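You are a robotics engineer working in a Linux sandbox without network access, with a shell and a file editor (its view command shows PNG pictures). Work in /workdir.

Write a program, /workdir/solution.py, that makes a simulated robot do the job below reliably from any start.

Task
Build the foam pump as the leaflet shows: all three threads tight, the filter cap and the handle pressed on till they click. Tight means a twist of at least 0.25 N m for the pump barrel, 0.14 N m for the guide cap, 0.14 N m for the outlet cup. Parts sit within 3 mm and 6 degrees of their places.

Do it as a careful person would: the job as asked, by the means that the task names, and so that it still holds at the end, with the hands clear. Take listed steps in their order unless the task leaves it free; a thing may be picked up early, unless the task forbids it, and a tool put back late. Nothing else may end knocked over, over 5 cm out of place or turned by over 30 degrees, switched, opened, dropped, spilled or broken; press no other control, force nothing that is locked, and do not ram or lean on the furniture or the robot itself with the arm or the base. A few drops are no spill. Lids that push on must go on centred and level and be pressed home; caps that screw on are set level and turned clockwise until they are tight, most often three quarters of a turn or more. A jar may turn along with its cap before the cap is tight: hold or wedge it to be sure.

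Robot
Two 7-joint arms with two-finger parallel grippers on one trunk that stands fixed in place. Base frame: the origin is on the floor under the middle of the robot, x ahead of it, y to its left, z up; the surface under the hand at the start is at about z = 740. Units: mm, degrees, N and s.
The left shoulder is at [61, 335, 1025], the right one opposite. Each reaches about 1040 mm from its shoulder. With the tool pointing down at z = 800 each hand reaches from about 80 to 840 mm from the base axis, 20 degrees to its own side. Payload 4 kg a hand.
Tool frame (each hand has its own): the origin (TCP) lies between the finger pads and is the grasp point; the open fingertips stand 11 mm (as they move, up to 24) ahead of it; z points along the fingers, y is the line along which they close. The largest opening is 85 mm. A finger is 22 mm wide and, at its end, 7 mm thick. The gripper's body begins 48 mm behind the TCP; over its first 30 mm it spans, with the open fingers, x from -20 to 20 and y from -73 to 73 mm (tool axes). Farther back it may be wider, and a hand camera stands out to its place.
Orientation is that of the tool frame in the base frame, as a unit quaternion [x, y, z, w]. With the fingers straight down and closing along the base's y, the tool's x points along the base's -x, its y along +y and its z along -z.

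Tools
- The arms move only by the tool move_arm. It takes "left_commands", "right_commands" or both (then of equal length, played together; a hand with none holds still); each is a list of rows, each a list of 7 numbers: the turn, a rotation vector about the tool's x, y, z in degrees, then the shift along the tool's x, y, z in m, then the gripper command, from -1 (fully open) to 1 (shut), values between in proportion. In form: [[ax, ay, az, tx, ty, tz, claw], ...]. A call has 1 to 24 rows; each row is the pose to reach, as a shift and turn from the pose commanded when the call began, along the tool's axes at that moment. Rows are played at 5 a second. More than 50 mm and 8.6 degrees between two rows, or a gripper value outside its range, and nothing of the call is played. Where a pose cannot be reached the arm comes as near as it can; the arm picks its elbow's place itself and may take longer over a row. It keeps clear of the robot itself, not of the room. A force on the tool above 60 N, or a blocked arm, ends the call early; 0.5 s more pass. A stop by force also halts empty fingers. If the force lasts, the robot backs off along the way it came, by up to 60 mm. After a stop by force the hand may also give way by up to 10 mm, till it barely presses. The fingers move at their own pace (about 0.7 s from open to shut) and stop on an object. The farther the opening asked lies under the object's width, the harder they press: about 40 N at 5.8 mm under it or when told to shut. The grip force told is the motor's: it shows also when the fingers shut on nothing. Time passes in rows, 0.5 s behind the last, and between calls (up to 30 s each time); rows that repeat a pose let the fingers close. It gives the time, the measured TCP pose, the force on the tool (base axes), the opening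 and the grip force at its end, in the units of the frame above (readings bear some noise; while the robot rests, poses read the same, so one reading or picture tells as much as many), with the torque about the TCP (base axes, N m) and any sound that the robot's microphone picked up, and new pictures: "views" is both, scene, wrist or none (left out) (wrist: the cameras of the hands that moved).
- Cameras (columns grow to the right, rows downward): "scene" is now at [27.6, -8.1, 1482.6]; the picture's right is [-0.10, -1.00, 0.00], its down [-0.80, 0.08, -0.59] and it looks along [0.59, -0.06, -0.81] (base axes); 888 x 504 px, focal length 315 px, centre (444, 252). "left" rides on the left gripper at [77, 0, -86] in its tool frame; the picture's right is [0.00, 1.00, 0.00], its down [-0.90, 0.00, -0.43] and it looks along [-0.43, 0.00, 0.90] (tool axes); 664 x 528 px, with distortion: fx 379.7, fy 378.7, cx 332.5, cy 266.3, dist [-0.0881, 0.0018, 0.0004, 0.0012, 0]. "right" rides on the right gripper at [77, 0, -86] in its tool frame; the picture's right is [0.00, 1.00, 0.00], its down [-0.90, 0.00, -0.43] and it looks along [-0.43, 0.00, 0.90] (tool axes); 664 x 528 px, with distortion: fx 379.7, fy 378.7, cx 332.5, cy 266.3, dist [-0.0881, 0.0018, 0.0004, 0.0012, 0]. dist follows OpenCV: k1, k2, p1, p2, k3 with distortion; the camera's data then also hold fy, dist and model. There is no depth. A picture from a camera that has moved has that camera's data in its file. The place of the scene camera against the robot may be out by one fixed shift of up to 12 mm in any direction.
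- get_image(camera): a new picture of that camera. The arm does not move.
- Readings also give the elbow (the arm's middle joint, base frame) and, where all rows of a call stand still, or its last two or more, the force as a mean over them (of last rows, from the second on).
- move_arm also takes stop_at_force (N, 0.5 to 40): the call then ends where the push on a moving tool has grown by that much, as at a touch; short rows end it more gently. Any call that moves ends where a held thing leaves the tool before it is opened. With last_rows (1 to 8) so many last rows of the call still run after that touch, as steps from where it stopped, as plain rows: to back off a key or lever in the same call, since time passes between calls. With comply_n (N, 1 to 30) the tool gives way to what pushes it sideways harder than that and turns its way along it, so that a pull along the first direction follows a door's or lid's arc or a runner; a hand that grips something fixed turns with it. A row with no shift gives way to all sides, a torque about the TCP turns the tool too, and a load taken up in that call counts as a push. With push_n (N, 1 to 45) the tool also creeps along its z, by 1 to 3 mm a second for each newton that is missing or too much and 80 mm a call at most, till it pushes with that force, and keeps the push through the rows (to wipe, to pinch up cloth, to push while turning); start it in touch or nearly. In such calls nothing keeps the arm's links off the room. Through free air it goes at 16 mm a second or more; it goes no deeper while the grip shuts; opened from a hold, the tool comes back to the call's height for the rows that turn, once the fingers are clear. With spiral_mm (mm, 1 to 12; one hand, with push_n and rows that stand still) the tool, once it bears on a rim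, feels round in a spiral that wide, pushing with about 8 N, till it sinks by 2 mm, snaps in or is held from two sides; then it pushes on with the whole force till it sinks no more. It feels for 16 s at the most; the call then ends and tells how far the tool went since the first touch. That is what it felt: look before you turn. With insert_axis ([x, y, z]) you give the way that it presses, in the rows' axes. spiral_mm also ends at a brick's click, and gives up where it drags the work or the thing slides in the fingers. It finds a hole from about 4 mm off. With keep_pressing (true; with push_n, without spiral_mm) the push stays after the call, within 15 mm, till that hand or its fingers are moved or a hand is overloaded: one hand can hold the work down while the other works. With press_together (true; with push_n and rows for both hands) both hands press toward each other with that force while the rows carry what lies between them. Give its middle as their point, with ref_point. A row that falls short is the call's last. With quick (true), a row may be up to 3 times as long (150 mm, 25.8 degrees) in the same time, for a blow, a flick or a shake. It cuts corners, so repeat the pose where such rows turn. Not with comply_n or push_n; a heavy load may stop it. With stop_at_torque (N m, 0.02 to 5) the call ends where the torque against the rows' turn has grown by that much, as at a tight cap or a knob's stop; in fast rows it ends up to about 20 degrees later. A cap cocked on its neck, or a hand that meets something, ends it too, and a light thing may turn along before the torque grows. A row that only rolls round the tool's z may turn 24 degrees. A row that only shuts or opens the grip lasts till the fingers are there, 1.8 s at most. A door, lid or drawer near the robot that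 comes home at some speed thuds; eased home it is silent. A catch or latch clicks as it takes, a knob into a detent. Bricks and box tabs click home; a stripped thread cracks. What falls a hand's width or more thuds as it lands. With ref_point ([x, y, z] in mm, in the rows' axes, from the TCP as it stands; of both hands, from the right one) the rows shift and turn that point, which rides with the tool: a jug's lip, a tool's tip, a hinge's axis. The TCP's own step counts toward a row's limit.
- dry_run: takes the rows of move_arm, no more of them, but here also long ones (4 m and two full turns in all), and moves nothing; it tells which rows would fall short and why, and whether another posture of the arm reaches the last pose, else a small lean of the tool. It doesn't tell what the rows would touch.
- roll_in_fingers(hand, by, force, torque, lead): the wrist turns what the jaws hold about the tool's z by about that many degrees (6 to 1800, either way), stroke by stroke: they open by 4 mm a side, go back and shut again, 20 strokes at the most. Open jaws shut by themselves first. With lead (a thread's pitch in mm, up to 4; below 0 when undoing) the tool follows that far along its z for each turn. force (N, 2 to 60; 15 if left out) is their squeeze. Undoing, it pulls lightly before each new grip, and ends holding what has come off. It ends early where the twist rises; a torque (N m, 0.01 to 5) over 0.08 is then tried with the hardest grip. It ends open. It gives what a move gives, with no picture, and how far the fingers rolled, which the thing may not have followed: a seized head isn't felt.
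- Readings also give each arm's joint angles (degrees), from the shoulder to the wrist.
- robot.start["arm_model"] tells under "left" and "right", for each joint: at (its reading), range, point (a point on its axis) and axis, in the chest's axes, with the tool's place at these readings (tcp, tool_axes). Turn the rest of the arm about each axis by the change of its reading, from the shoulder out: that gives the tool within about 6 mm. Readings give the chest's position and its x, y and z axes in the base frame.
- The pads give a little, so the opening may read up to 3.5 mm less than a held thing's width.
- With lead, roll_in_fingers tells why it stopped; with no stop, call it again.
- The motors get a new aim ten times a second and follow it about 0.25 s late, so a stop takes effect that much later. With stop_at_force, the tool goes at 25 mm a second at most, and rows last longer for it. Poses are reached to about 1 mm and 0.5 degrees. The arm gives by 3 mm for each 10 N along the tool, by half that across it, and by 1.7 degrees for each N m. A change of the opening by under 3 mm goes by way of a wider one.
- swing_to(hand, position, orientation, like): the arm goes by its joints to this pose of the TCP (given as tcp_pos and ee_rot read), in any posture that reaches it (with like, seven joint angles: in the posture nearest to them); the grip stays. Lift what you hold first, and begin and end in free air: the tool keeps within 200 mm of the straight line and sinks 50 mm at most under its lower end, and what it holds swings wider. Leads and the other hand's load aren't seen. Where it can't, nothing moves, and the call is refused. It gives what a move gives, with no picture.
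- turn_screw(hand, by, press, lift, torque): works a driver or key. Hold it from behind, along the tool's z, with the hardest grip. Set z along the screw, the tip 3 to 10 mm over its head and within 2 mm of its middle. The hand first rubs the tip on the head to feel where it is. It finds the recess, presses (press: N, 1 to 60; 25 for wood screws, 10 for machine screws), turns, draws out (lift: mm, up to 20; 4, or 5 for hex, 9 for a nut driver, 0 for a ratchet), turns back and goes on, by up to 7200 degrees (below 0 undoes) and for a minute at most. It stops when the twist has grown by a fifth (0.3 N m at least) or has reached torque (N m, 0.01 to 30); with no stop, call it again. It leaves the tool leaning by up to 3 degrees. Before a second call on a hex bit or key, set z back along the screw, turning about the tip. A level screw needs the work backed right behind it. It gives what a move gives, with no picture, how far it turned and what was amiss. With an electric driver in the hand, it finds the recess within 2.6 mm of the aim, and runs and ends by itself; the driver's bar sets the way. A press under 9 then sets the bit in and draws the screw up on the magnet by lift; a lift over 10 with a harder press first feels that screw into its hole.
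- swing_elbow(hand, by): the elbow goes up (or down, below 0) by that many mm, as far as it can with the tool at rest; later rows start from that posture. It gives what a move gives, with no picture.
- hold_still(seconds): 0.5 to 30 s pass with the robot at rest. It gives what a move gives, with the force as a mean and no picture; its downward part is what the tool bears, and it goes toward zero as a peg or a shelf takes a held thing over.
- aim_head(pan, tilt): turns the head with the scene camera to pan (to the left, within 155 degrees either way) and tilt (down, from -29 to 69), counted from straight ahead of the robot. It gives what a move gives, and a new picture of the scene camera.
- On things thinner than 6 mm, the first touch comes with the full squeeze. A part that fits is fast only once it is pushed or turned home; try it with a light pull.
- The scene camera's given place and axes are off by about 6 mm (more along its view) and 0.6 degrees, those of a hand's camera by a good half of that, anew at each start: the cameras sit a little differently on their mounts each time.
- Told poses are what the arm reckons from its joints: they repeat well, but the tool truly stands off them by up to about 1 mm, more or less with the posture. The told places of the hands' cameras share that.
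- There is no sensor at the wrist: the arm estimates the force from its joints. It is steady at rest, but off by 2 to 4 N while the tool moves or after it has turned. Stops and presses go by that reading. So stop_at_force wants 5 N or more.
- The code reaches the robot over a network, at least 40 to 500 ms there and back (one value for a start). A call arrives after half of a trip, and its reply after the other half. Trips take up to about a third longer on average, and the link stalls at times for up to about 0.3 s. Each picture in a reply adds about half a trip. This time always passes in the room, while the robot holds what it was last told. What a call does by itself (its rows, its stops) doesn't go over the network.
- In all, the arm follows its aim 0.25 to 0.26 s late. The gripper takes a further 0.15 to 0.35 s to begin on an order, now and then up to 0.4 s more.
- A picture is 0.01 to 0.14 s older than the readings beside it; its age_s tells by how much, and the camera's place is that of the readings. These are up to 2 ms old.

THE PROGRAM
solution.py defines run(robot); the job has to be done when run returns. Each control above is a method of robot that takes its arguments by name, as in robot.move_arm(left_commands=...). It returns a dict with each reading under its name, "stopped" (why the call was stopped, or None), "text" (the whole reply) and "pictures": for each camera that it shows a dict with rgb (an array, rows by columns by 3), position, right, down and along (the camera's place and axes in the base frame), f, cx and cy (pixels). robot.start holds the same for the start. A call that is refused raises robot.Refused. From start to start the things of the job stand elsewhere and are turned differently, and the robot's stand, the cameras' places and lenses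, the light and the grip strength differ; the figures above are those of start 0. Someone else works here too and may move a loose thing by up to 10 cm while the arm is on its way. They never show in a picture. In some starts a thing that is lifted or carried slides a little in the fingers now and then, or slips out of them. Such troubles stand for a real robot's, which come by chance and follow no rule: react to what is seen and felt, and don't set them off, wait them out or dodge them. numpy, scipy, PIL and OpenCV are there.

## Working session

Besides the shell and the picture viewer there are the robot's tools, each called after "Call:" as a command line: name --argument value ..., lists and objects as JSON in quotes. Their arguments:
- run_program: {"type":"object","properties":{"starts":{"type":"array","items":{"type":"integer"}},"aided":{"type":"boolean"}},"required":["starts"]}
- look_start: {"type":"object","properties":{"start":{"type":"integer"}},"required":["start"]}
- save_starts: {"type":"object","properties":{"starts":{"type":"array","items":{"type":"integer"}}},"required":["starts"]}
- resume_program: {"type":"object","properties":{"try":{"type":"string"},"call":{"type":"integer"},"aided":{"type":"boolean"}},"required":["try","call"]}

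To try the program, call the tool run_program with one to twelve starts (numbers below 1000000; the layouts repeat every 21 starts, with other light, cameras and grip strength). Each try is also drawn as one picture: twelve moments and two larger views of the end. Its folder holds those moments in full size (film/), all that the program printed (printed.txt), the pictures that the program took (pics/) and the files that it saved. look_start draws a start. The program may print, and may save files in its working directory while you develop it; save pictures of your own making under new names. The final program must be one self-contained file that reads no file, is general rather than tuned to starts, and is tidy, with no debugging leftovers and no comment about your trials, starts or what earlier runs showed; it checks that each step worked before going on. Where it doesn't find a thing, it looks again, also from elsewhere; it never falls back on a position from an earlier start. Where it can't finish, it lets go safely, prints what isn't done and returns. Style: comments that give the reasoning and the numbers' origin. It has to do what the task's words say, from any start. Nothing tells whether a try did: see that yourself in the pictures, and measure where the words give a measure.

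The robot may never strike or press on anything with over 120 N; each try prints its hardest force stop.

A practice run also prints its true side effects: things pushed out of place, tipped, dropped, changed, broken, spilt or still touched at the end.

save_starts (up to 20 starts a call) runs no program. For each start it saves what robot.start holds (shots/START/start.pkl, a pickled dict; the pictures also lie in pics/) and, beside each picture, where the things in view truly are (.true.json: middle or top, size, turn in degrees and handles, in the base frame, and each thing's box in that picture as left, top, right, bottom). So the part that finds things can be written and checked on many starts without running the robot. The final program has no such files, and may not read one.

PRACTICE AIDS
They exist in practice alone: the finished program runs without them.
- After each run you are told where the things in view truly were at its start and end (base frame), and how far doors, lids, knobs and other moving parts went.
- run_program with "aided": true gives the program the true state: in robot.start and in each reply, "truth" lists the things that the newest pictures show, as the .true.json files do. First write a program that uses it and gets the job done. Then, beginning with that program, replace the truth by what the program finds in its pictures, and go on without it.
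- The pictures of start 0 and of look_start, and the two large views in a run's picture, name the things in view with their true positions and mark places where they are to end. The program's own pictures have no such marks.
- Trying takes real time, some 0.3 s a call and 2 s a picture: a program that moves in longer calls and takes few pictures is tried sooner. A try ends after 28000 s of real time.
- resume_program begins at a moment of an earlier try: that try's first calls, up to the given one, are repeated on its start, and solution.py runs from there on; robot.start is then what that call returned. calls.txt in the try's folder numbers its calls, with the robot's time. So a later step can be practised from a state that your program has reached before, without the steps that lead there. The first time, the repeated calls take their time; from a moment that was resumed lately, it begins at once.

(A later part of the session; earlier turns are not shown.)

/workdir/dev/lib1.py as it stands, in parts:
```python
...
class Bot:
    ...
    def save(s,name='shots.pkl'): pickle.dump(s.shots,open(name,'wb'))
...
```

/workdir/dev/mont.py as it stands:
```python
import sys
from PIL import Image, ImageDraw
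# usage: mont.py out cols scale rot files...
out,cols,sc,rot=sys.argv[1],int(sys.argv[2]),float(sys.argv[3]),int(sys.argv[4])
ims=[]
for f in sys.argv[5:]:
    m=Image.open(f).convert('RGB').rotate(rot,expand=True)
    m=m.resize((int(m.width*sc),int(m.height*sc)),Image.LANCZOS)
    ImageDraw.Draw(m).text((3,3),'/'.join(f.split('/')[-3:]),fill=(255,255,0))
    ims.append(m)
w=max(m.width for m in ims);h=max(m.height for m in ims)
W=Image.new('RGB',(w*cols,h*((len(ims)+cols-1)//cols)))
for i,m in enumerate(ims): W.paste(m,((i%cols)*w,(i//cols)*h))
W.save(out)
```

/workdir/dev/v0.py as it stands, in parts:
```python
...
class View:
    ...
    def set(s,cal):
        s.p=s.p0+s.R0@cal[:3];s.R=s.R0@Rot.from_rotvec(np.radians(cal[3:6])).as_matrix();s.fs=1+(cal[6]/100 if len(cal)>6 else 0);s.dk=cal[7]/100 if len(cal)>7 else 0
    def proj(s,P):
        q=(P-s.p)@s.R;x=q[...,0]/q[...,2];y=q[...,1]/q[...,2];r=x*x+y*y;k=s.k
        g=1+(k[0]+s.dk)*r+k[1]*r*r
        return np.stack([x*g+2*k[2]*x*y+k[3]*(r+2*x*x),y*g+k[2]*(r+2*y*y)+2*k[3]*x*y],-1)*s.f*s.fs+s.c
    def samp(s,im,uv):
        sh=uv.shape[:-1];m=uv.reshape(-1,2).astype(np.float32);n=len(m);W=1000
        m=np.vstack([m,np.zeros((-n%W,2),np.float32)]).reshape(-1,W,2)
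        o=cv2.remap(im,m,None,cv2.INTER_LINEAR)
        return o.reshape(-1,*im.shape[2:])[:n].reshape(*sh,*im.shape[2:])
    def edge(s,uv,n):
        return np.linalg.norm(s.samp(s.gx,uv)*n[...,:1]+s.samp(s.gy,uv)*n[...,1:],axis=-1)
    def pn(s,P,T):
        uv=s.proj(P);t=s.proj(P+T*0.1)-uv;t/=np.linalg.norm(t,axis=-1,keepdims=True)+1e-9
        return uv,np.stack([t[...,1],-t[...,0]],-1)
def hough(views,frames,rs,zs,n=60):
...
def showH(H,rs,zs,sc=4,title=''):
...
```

View /tmp/m.png

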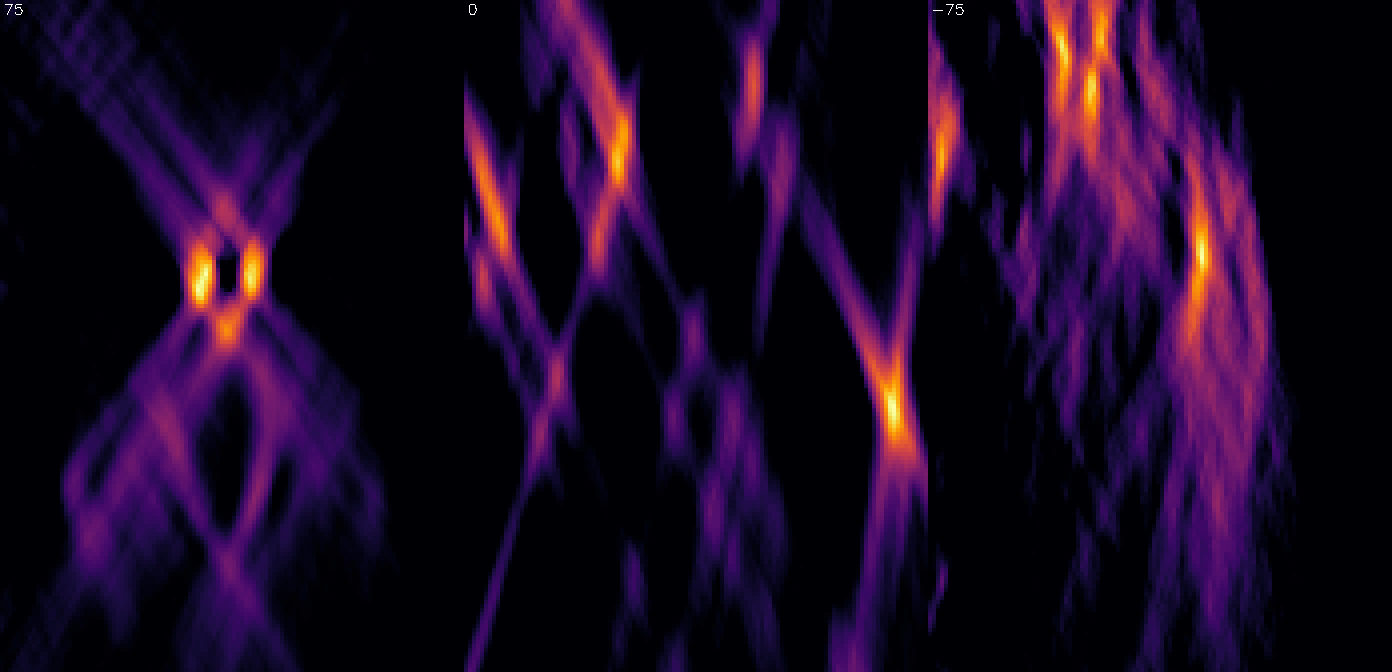

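```bash
cd /workdir/dev; cat >> v0.py <<'EOF'
def nearest(v,uv,nn,rng,sig):
    t=np.arange(-rng,rng+.01,.5)
    e=v.edge(uv[:,None]+t[:,None]*nn[:,None],nn[:,None])
    pk=np.zeros_like(e);pk[:,1:-1]=e[:,1:-1]*((e[:,1:-1]>e[:,:-2])&(e[:,1:-1]>=e[:,2:]))
    sc=pk/(pk+0.03)*np.exp(-.5*(t/sig)**2);i=np.clip(sc.argmax(1),1,len(t)-2);k=np.arange(len(uv))
    a,b,c=e[k,i-1],e[k,i],e[k,i+1]
    d=t[i]+.25*(a-c)/np.minimum(a-2*b+c,-1e-9)
    return d,pk[k,i]
EOF
cat > g2.py <<'EOF'
from v0 import *
S=pickle.load(open('../runs/005_start6/shots.pkl','rb'))
V=[View(s['pic']) for s in S if s['tag'].startswith('base')]
circ=[(0,15.6,34.5),(0,18.5,34.5),(1,29.75,26.5),(1,12.6,43),(1,5,38.5),(1,21,45),(2,5,38.5),(2,12.6,43),(2,15,44),(2,22,30)]
x=np.r_[0,-1.25,0,0,0,0,0,0, 605,-50,0,75,-76, np.array([c[1:] for c in circ]).ravel()]
a=np.linspace(0,2*np.pi,72,endpoint=False);E=np.stack([np.cos(a),np.sin(a),0*a],-1);T=np.stack([-np.sin(a),np.cos(a),0*a],-1)
def pts(x,n):
    u=np.array([-np.sin(np.radians(x[10])),np.cos(np.radians(x[10])),0]);o=[x[11],0,x[12]]
    return np.vstack([np.array([x[8],x[9],740+x[14+2*i]])+u*o[c[0]]+E*x[13+2*i] for i,c in enumerate(circ[:n])])
def setc(x):
    for v in V: v.set(x[:8])
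x0=x.copy()
for it,(n,sig) in enumerate([(6,3),(6,3),(6,2),(6,2),(6,1.5),(6,1.2),(6,1),(10,1.5),(10,1.5),(10,1.2),(10,1),(10,1),(10,1)]):
    setc(x)
    if it==7:
        best=max((hough(V,[(np.array([x[8],x[9],740.])+dy*np.array([-np.sin(np.radians(x[10])),1,0]),np.eye(3))]*len(V),np.array([5,12.6]),np.array([38,39,42,43,44.]),40).max(0).sum(),dy) for dy in np.arange(-82,-68,.5));print(best);x[12]=best[1]
    P=pts(x,n);TT=np.tile(T,(n,1));obs=[]
    for v in V:
        uv,nn=v.pn(P,TT);d,e=nearest(v,uv,nn,3*sig,sig);ok=(e>0.012)&(uv[:,1]<520)&(uv[:,1]>5)&(uv[:,0]>5)&(uv[:,0]<658)
        obs.append((uv+d[:,None]*nn,nn,ok))
    def res(x):
        setc(x);P=pts(x,n)
        return np.concatenate([((v.proj(P)-o[0])*o[1]).sum(1)[o[2]] for v,o in zip(V,obs)]+[(x-x0)*0.05,x[6:8]*100])
    r=least_squares(res,x,loss='cauchy',f_scale=0.4*sig);x=r.x
    print(it,np.round(x[:13],2),np.median(np.abs(r.fun)))
print(np.round(x[13:].reshape(-1,2),2))
np.save('cal6L.npy',x)
setc(x)
rs=np.arange(3,32,.2);zs=np.arange(10,52,.2)
u=np.array([-np.sin(np.radians(x[10])),1,0])
ims=[showH(hough(V,[(np.array([x[8],x[9],740.])+u*dy,np.eye(3))]*len(V),rs,zs),rs,zs,title=str(dy)) for dy in (x[11],0,x[12])]
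cv2.imwrite('/tmp/m.png',np.hstack(ims))
EOF
time python3 g2.py
```

```text
0 [-6.1000e-01 -7.4000e-01 -2.7100e+00  2.4000e-01  1.0000e-01  1.5000e-01
  0.0000e+00 -0.0000e+00  6.0463e+02 -5.0750e+01 -2.7000e-01  7.7560e+01
 -7.6000e+01] 0.3336025715622331
1 [-7.5000e-01 -2.1000e-01 -4.0300e+00  2.7000e-01  1.5000e-01  4.0000e-02
  0.0000e+00 -0.0000e+00  6.0455e+02 -5.0930e+01 -1.9000e-01  7.7900e+01
 -7.6000e+01] 0.2633822414965449
2 [-7.4000e-01 -4.9000e-01 -3.3400e+00  2.7000e-01  1.6000e-01  1.0000e-02
  0.0000e+00 -0.0000e+00  6.0454e+02 -5.0940e+01 -1.6000e-01  7.7880e+01
 -7.6000e+01] 0.2703922026292799
3 [-7.4000e-01 -5.0000e-01 -3.2900e+00  2.7000e-01  1.6000e-01  2.0000e-02
  0.0000e+00 -0.0000e+00  6.0454e+02 -5.0940e+01 -1.7000e-01  7.7870e+01
 -7.6000e+01] 0.27284902590978516
4 [-7.3000e-01 -8.2000e-01 -2.5700e+00  2.8000e-01  1.6000e-01  1.0000e-02
  0.0000e+00 -0.0000e+00  6.0453e+02 -5.0950e+01 -1.6000e-01  7.7860e+01
 -7.6000e+01] 0.2704706803802773
5 [-7.3000e-01 -9.3000e-01 -2.3600e+00  2.7000e-01  1.5000e-01  2.0000e-02
  0.0000e+00 -0.0000e+00  6.0452e+02 -5.0950e+01 -1.7000e-01  7.7860e+01
 -7.6000e+01] 0.25157690615634715
6 [-7.2000e-01 -1.0500e+00 -2.0200e+00  2.8000e-01  1.5000e-01  1.0000e-02
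  0.0000e+00 -0.0000e+00  6.0452e+02 -5.0950e+01 -1.7000e-01  7.7830e+01
 -7.6000e+01] 0.2627757214734694
(np.float64(1.1499824736392632), np.float64(-78.0))
7 [-8.7000e-01 -1.1600e+00 -2.5000e+00  2.7000e-01  2.3000e-01 -4.2000e-01
  0.0000e+00 -0.0000e+00  6.0458e+02 -5.0950e+01  3.3000e-01  7.8180e+01
 -7.8250e+01] 0.2890540239449376
8 [-8.5000e-01 -1.0300e+00 -2.8000e+00  2.7000e-01  2.3000e-01 -4.2000e-01
  0.0000e+00 -0.0000e+00  6.0458e+02 -5.0960e+01  3.5000e-01  7.8210e+01
 -7.8270e+01] 0.29699975977380305
9 [-8.4000e-01 -1.2800e+00 -2.2500e+00  2.7000e-01  2.3000e-01 -4.2000e-01
  0.0000e+00 -0.0000e+00  6.0457e+02 -5.0960e+01  3.4000e-01  7.8210e+01
 -7.8250e+01] 0.28314405940978454
10 [-8.3000e-01 -1.4200e+00 -1.9100e+00  2.7000e-01  2.2000e-01 -4.3000e-01
  0.0000e+00 -0.0000e+00  6.0457e+02 -5.0970e+01  3.5000e-01  7.8210e+01
 -7.8240e+01] 0.28900288146991227
11 [-8.3000e-01 -1.4700e+00 -1.8000e+00  2.7000e-01  2.2000e-01 -4.3000e-01
  0.0000e+00 -0.0000e+00  6.0457e+02 -5.0970e+01  3.5000e-01  7.8210e+01
 -7.8240e+01] 0.288227372543931
12 [-8.3000e-01 -1.4600e+00 -1.8300e+00  2.7000e-01  2.2000e-01 -4.3000e-01
  0.0000e+00 -0.0000e+00  6.0457e+02 -5.0970e+01  3.5000e-01  7.8210e+01
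 -7.8240e+01] 0.2881004232002076
[[15.79 30.12]
 [19.13 30.6 ]
 [30.27 24.35]
 [12.88 40.35]
 [ 5.35 36.  ]
 [20.63 42.59]
 [ 5.36 37.16]
 [12.77 41.69]
 [15.51 43.56]
 [22.22 30.65]]
78.20779682961755 [(15.8, 30.0, 0.84), (19.2, 30.6, 0.82), (17.4, 33.4, 0.57), (17.6, 27.4, 0.57), (19.4, 16.6, 0.45), (14.0, 19.4, 0.4), (14.6, 18.0, 0.39), (19.6, 24.2, 0.38), (17.6, 12.0, 0.37), (8.4, 16.0, 0.36), (21.0, 21.2, 0.35), (20.2, 20.6, 0.35)]
0 [(5.4, 36.0, 0.79), (30.2, 24.6, 0.78), (12.8, 40.4, 0.72), (20.6, 42.6, 0.6), (13.4, 42.8, 0.5), (4.2, 40.0, 0.46), (4.4, 32.2, 0.45), (11.8, 43.0, 0.44), (12.2, 37.0, 0.44), (11.8, 36.0, 0.43), (8.8, 26.0, 0.37), (9.2, 48.6, 0.36)]
-78.24114129041473 [(5.4, 37.2, 0.8), (22.2, 30.8, 0.77), (12.8, 41.6, 0.68), (15.4, 43.4, 0.61), (13.4, 43.6, 0.48), (5.2, 33.6, 0.41), (23.2, 23.0, 0.4), (23.2, 22.0, 0.4), (12.4, 37.6, 0.4), (23.2, 20.6, 0.39), (22.8, 19.0, 0.39), (22.8, 17.6, 0.39)]
real	0m16.120s
user	0m18.032s
sys	0m1.222s
```

View /tmp/m.png

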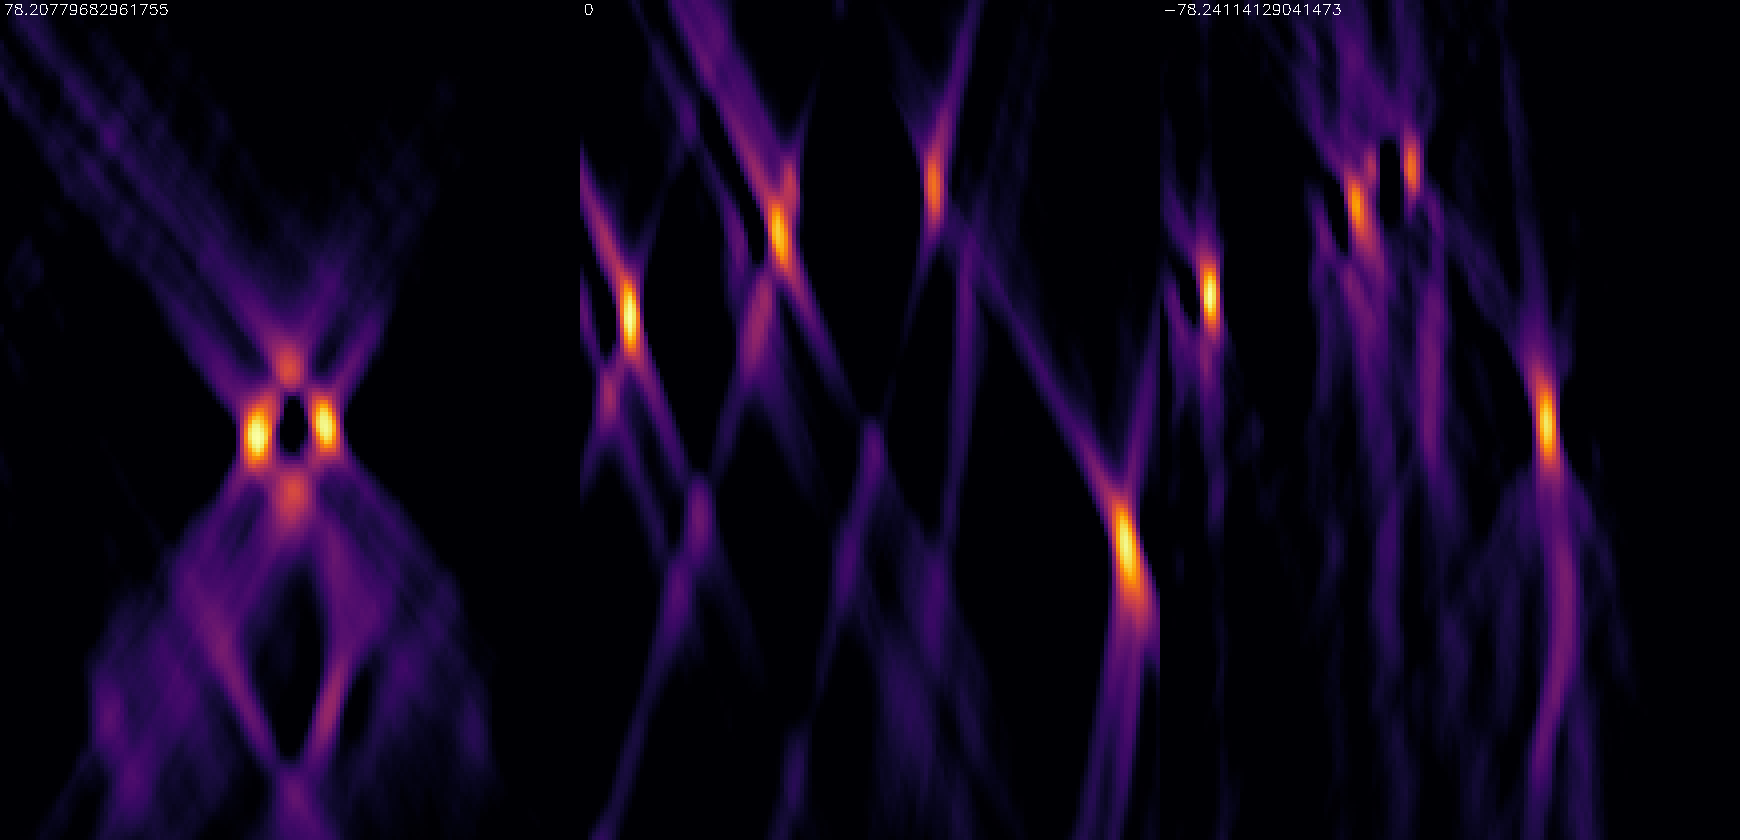

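```bash
cd /workdir/dev; cat > g3.py <<'EOF'
from v0 import *
S=pickle.load(open('../runs/005_start6/shots.pkl','rb'))
ims=[]
for s in S:
    if 'side' in s['tag'] and not any(k in s['tag'] for k in('piston','filter')):
        v=View(s['pic']);h='left' if s['hand']=='right' else 'right';p,R=s['poses'][h]
        g=np.arange(-35,35,.16);X,Z=np.meshgrid(g,g)
        P=p+np.stack([X,0*X,-Z-(28 if 'cup' in s['tag'] else 22)],-1)
        if 'barrel' in s['tag']:
            for dz in(-15,-85):
                P=p+R[:,2]*21+np.stack([X,0*X,-Z+dz+25],-1);m=v.samp(v.rgb,v.proj(P));ims.append((m,s['tag']))
        else: ims.append((v.samp(v.rgb,v.proj(P)),s['tag']))
    if 'under' in s['tag'] and not any(k in s['tag'] for k in('piston','filter')):
        v=View(s['pic']);h='left' if s['hand']=='right' else 'right';p,R=s['poses'][h]
        n=s['tag'].split('_')[0];L=dict(cage=33,seal=19,barrel=101,buffer=27,guide=28,handle=39,cup=55,fcap=37)[n]
        g=np.arange(-35,35,.16);X,Z=np.meshgrid(g,g)
        t={'barrel':15,'fcap':12}.get(n,0);Rp=R@Rot.from_euler('y',t,degrees=True).as_matrix()
        P=p+R[:,2]*21+np.stack([X,Z,0*X+L-21],-1)@Rp.T
        ims.append((v.samp(v.rgb,v.proj(P)),s['tag']))
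out=[]
for m,t in ims:
    m=np.ascontiguousarray((255*(m/255.)**.7).astype(np.uint8))
    for k in range(-30,31,5):
        c=int((k+35)/.16);cv2.line(m,(c,0),(c,8 if k%10 else 16),(255,0,255));cv2.line(m,(0,c),(8 if k%10 else 16,c),(255,0,255))
    cv2.putText(m,t,(20,34),0,.5,(255,255,0));out.append(m)
while len(out)%5: out.append(out[0]*0)
cv2.imwrite('/tmp/m.png',np.vstack([np.hstack(out[i:i+5]) for i in range(0,len(out),5)])[...,::-1])
EOF
python3 g3.py
```

```text
(no output)
```

View /tmp/m.png

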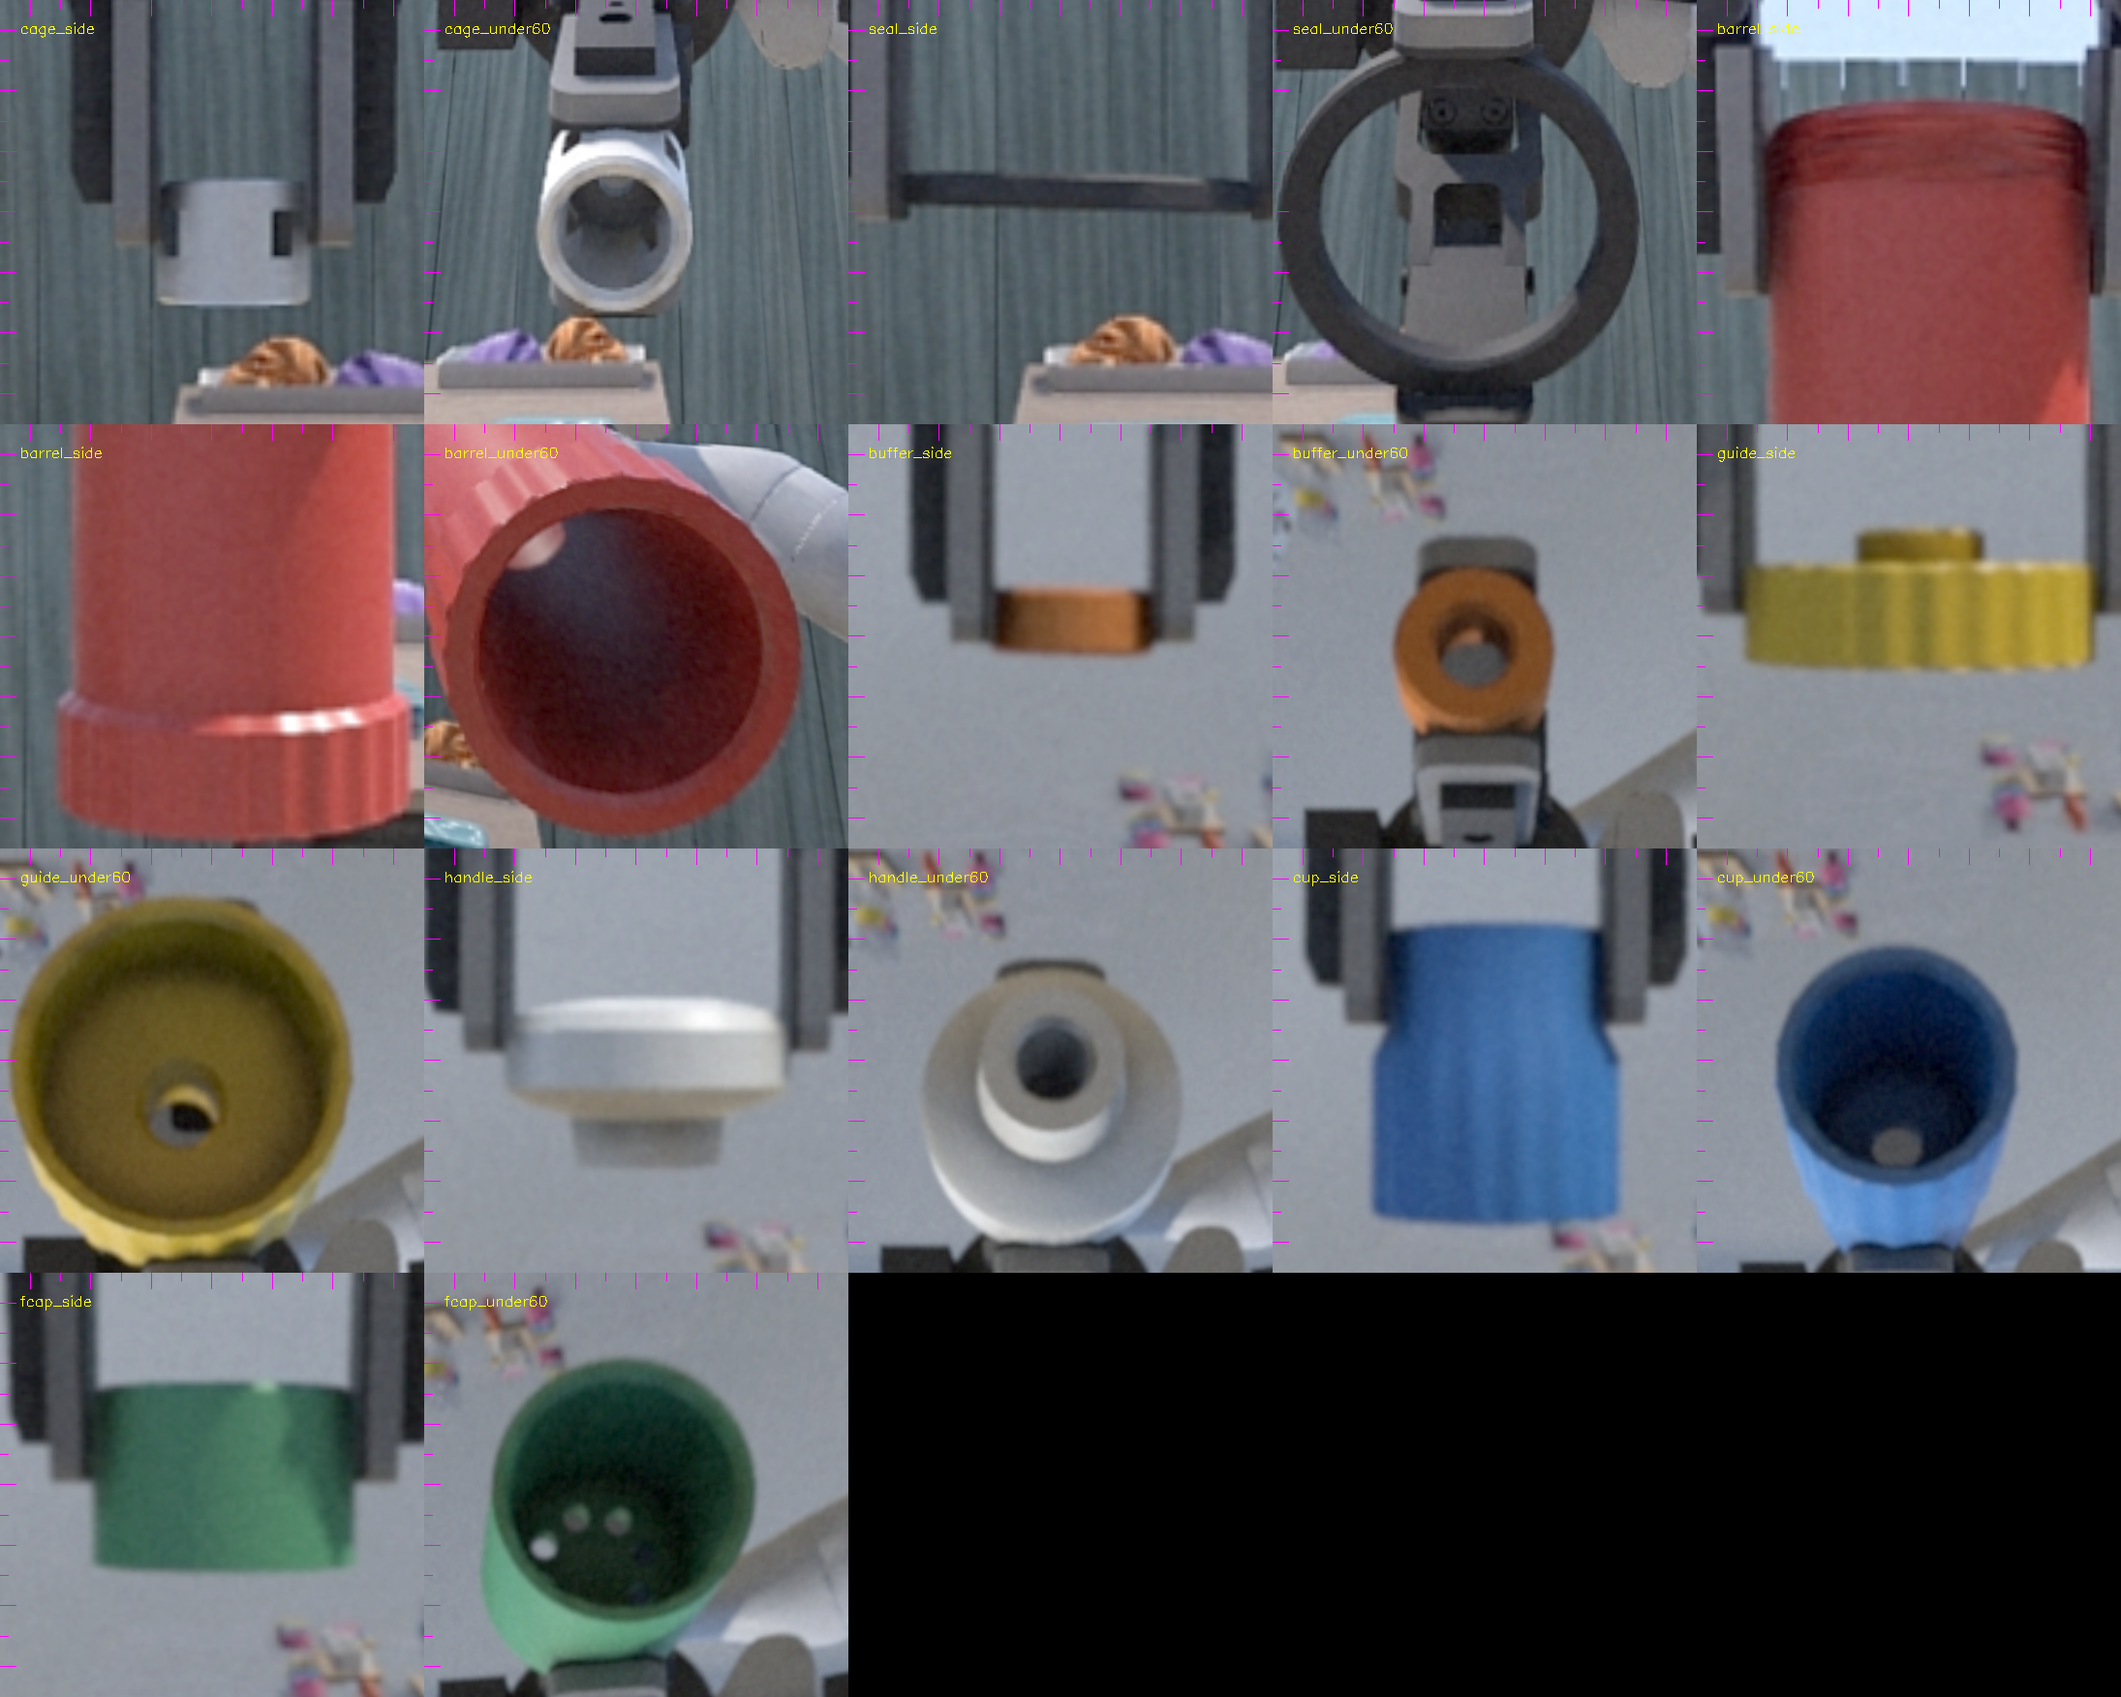

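```bash
cd /workdir/dev; cat > g4.py <<'EOF'
from v0 import *
import json
cols={'marble':(0,0,255),'valve cage':(200,200,200),'barrel seal':(90,0,90),'piston':(255,0,255),'rubber buffer':(255,140,0),'air filter':(0,255,255),'pump barrel':(255,0,0),'guide cap':(255,255,0),'pump handle':(255,255,255),'outlet cup':(80,140,255),'filter cap':(0,220,0),'table':(120,100,60),'parts board':(255,190,150),'foam pump base':(0,110,110)}
rr={'marble':(0,5,10),'valve cage':(5,9,19),'barrel seal':(24.5,26.5,23),'piston':(12,18,12),'rubber buffer':(9,12,11),'air filter':(0,11,26),'pump barrel':(0,18,105),'guide cap':(14,26,16),'pump handle':(0,17,27),'outlet cup':(10,17,47),'filter cap':(0,18,30),'parts board':(0,20,8),'foam pump base':(40,50,14)}
A=np.zeros((900,1800,3),np.uint8);rng=np.random.default_rng(0)
def plot(l,c):
    u=l[:,0]-l[:,2];w=l[:,1]-(l[:,0]+l[:,2])/2;b=l.mean(1)
    for x,y,z in zip(u,w,b):
        cv2.circle(A,(int(450+x*200),int(450-y*400)),1,c,-1);cv2.circle(A,(int(1350+x*200),int(250-z*280)),1,c,-1)
for s in range(21):
    d=pickle.load(open(f'../shots/{s}/start.pkl','rb'))
    for h in('left','right'):
        v=View(d['pictures'][h]);T=json.load(open(f'../shots/{s}/pics/000_{h}.true.json'))['things']
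        P=np.c_[rng.uniform(280,780,2500),rng.uniform(-500,500,2500),np.full(2500,740)];uv=v.proj(P)
        ok=(uv>5).all(1)&(uv[:,0]<660)&(uv[:,1]<320)
        for t in T: ok&=np.hypot(*(P[:,:2]-t['centre'][:2]).T)>max(t['size'])/2+30
        c=v.samp(v.im,uv[ok]);ref=np.median(c,0);print(s,h,ref.round(),end='; ')
        plot(np.log((c+3)/(ref+3)),cols['table'])
        for t in T:
            if t['name'] not in rr: continue
            a,b,z=rr[t['name']];r=rng.uniform(a,b,12);an=rng.uniform(0,6.28,12)
            uv=v.proj(np.c_[t['centre'][0]+r*np.cos(an),t['centre'][1]+r*np.sin(an),np.full(12,740+z)])
            ok=(uv>3).all(1)&(uv[:,0]<660)&((uv[:,1]<320)|((abs(uv[:,0]-332)<110)&(uv[:,1]<500)))
            if ok.any(): plot(np.log((v.samp(v.im,uv[ok])+3)/(ref+3)),cols[t['name']])
for x in np.arange(-2,2.1,.5):
    for o in(450,1350): cv2.line(A,(int(o+x*200),0),(int(o+x*200),900),(40,40,40))
    cv2.line(A,(0,int(450-x*400)),(900,int(450-x*400)),(40,40,40));cv2.line(A,(900,int(250-x*280)),(1800,int(250-x*280)),(40,40,40))
cv2.imwrite('/tmp/m.png',A[...,::-1])
EOF
python3 g4.py;  python3 mont.py /tmp/a.png 5 0.6 180 $(for i in 1 3 5 8 11 13 16 17 18 20; do echo ../shots/$i/pics/000_left.png ../shots/$i/pics/000_right.png; done)
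```

```text
0 left [152. 144. 126.]; 0 right [145. 139. 122.]; 1 left [181. 154. 130.]; 1 right [202. 181. 155.]; 2 left [132. 132. 116.]; 2 right [150. 143. 129.]; 3 left [193. 194. 185.]; 3 right [184. 174. 160.]; 4 left [167. 156. 137.]; 4 right [129. 122. 109.]; 5 left [206. 190. 168.]; 5 right [140. 129. 115.]; 6 left [145. 137. 124.]; 6 right [180. 169. 155.]; 7 left [162. 145. 128.]; 7 right [172. 163. 145.]; 8 left [143. 135. 123.]; 8 right [150. 143. 128.]; 9 left [146. 142. 132.]; 9 right [159. 152. 136.]; 10 left [164. 143. 116.]; 10 right [130. 129. 114.]; 11 left [162. 150. 136.]; 11 right [168. 156. 141.]; 12 left [168. 153. 128.]; 12 right [169. 157. 131.]; 13 left [170. 156. 141.]; 13 right [177. 165. 150.]; 14 left [175. 164. 143.]; 14 right [164. 150. 128.]; 15 left [166. 152. 135.]; 15 right [157. 148. 131.]; 16 left [151. 138. 115.]; 16 right [173. 159. 131.]; 17 left [168. 154. 128.]; 17 right [187. 173. 143.]; 18 left [162. 157. 146.]; 18 right [157. 156. 145.]; 19 left [142. 132. 114.]; 19 right [150. 143. 128.]; 20 left [163. 155. 136.]; 20 right [211. 198. 170.]; 
```

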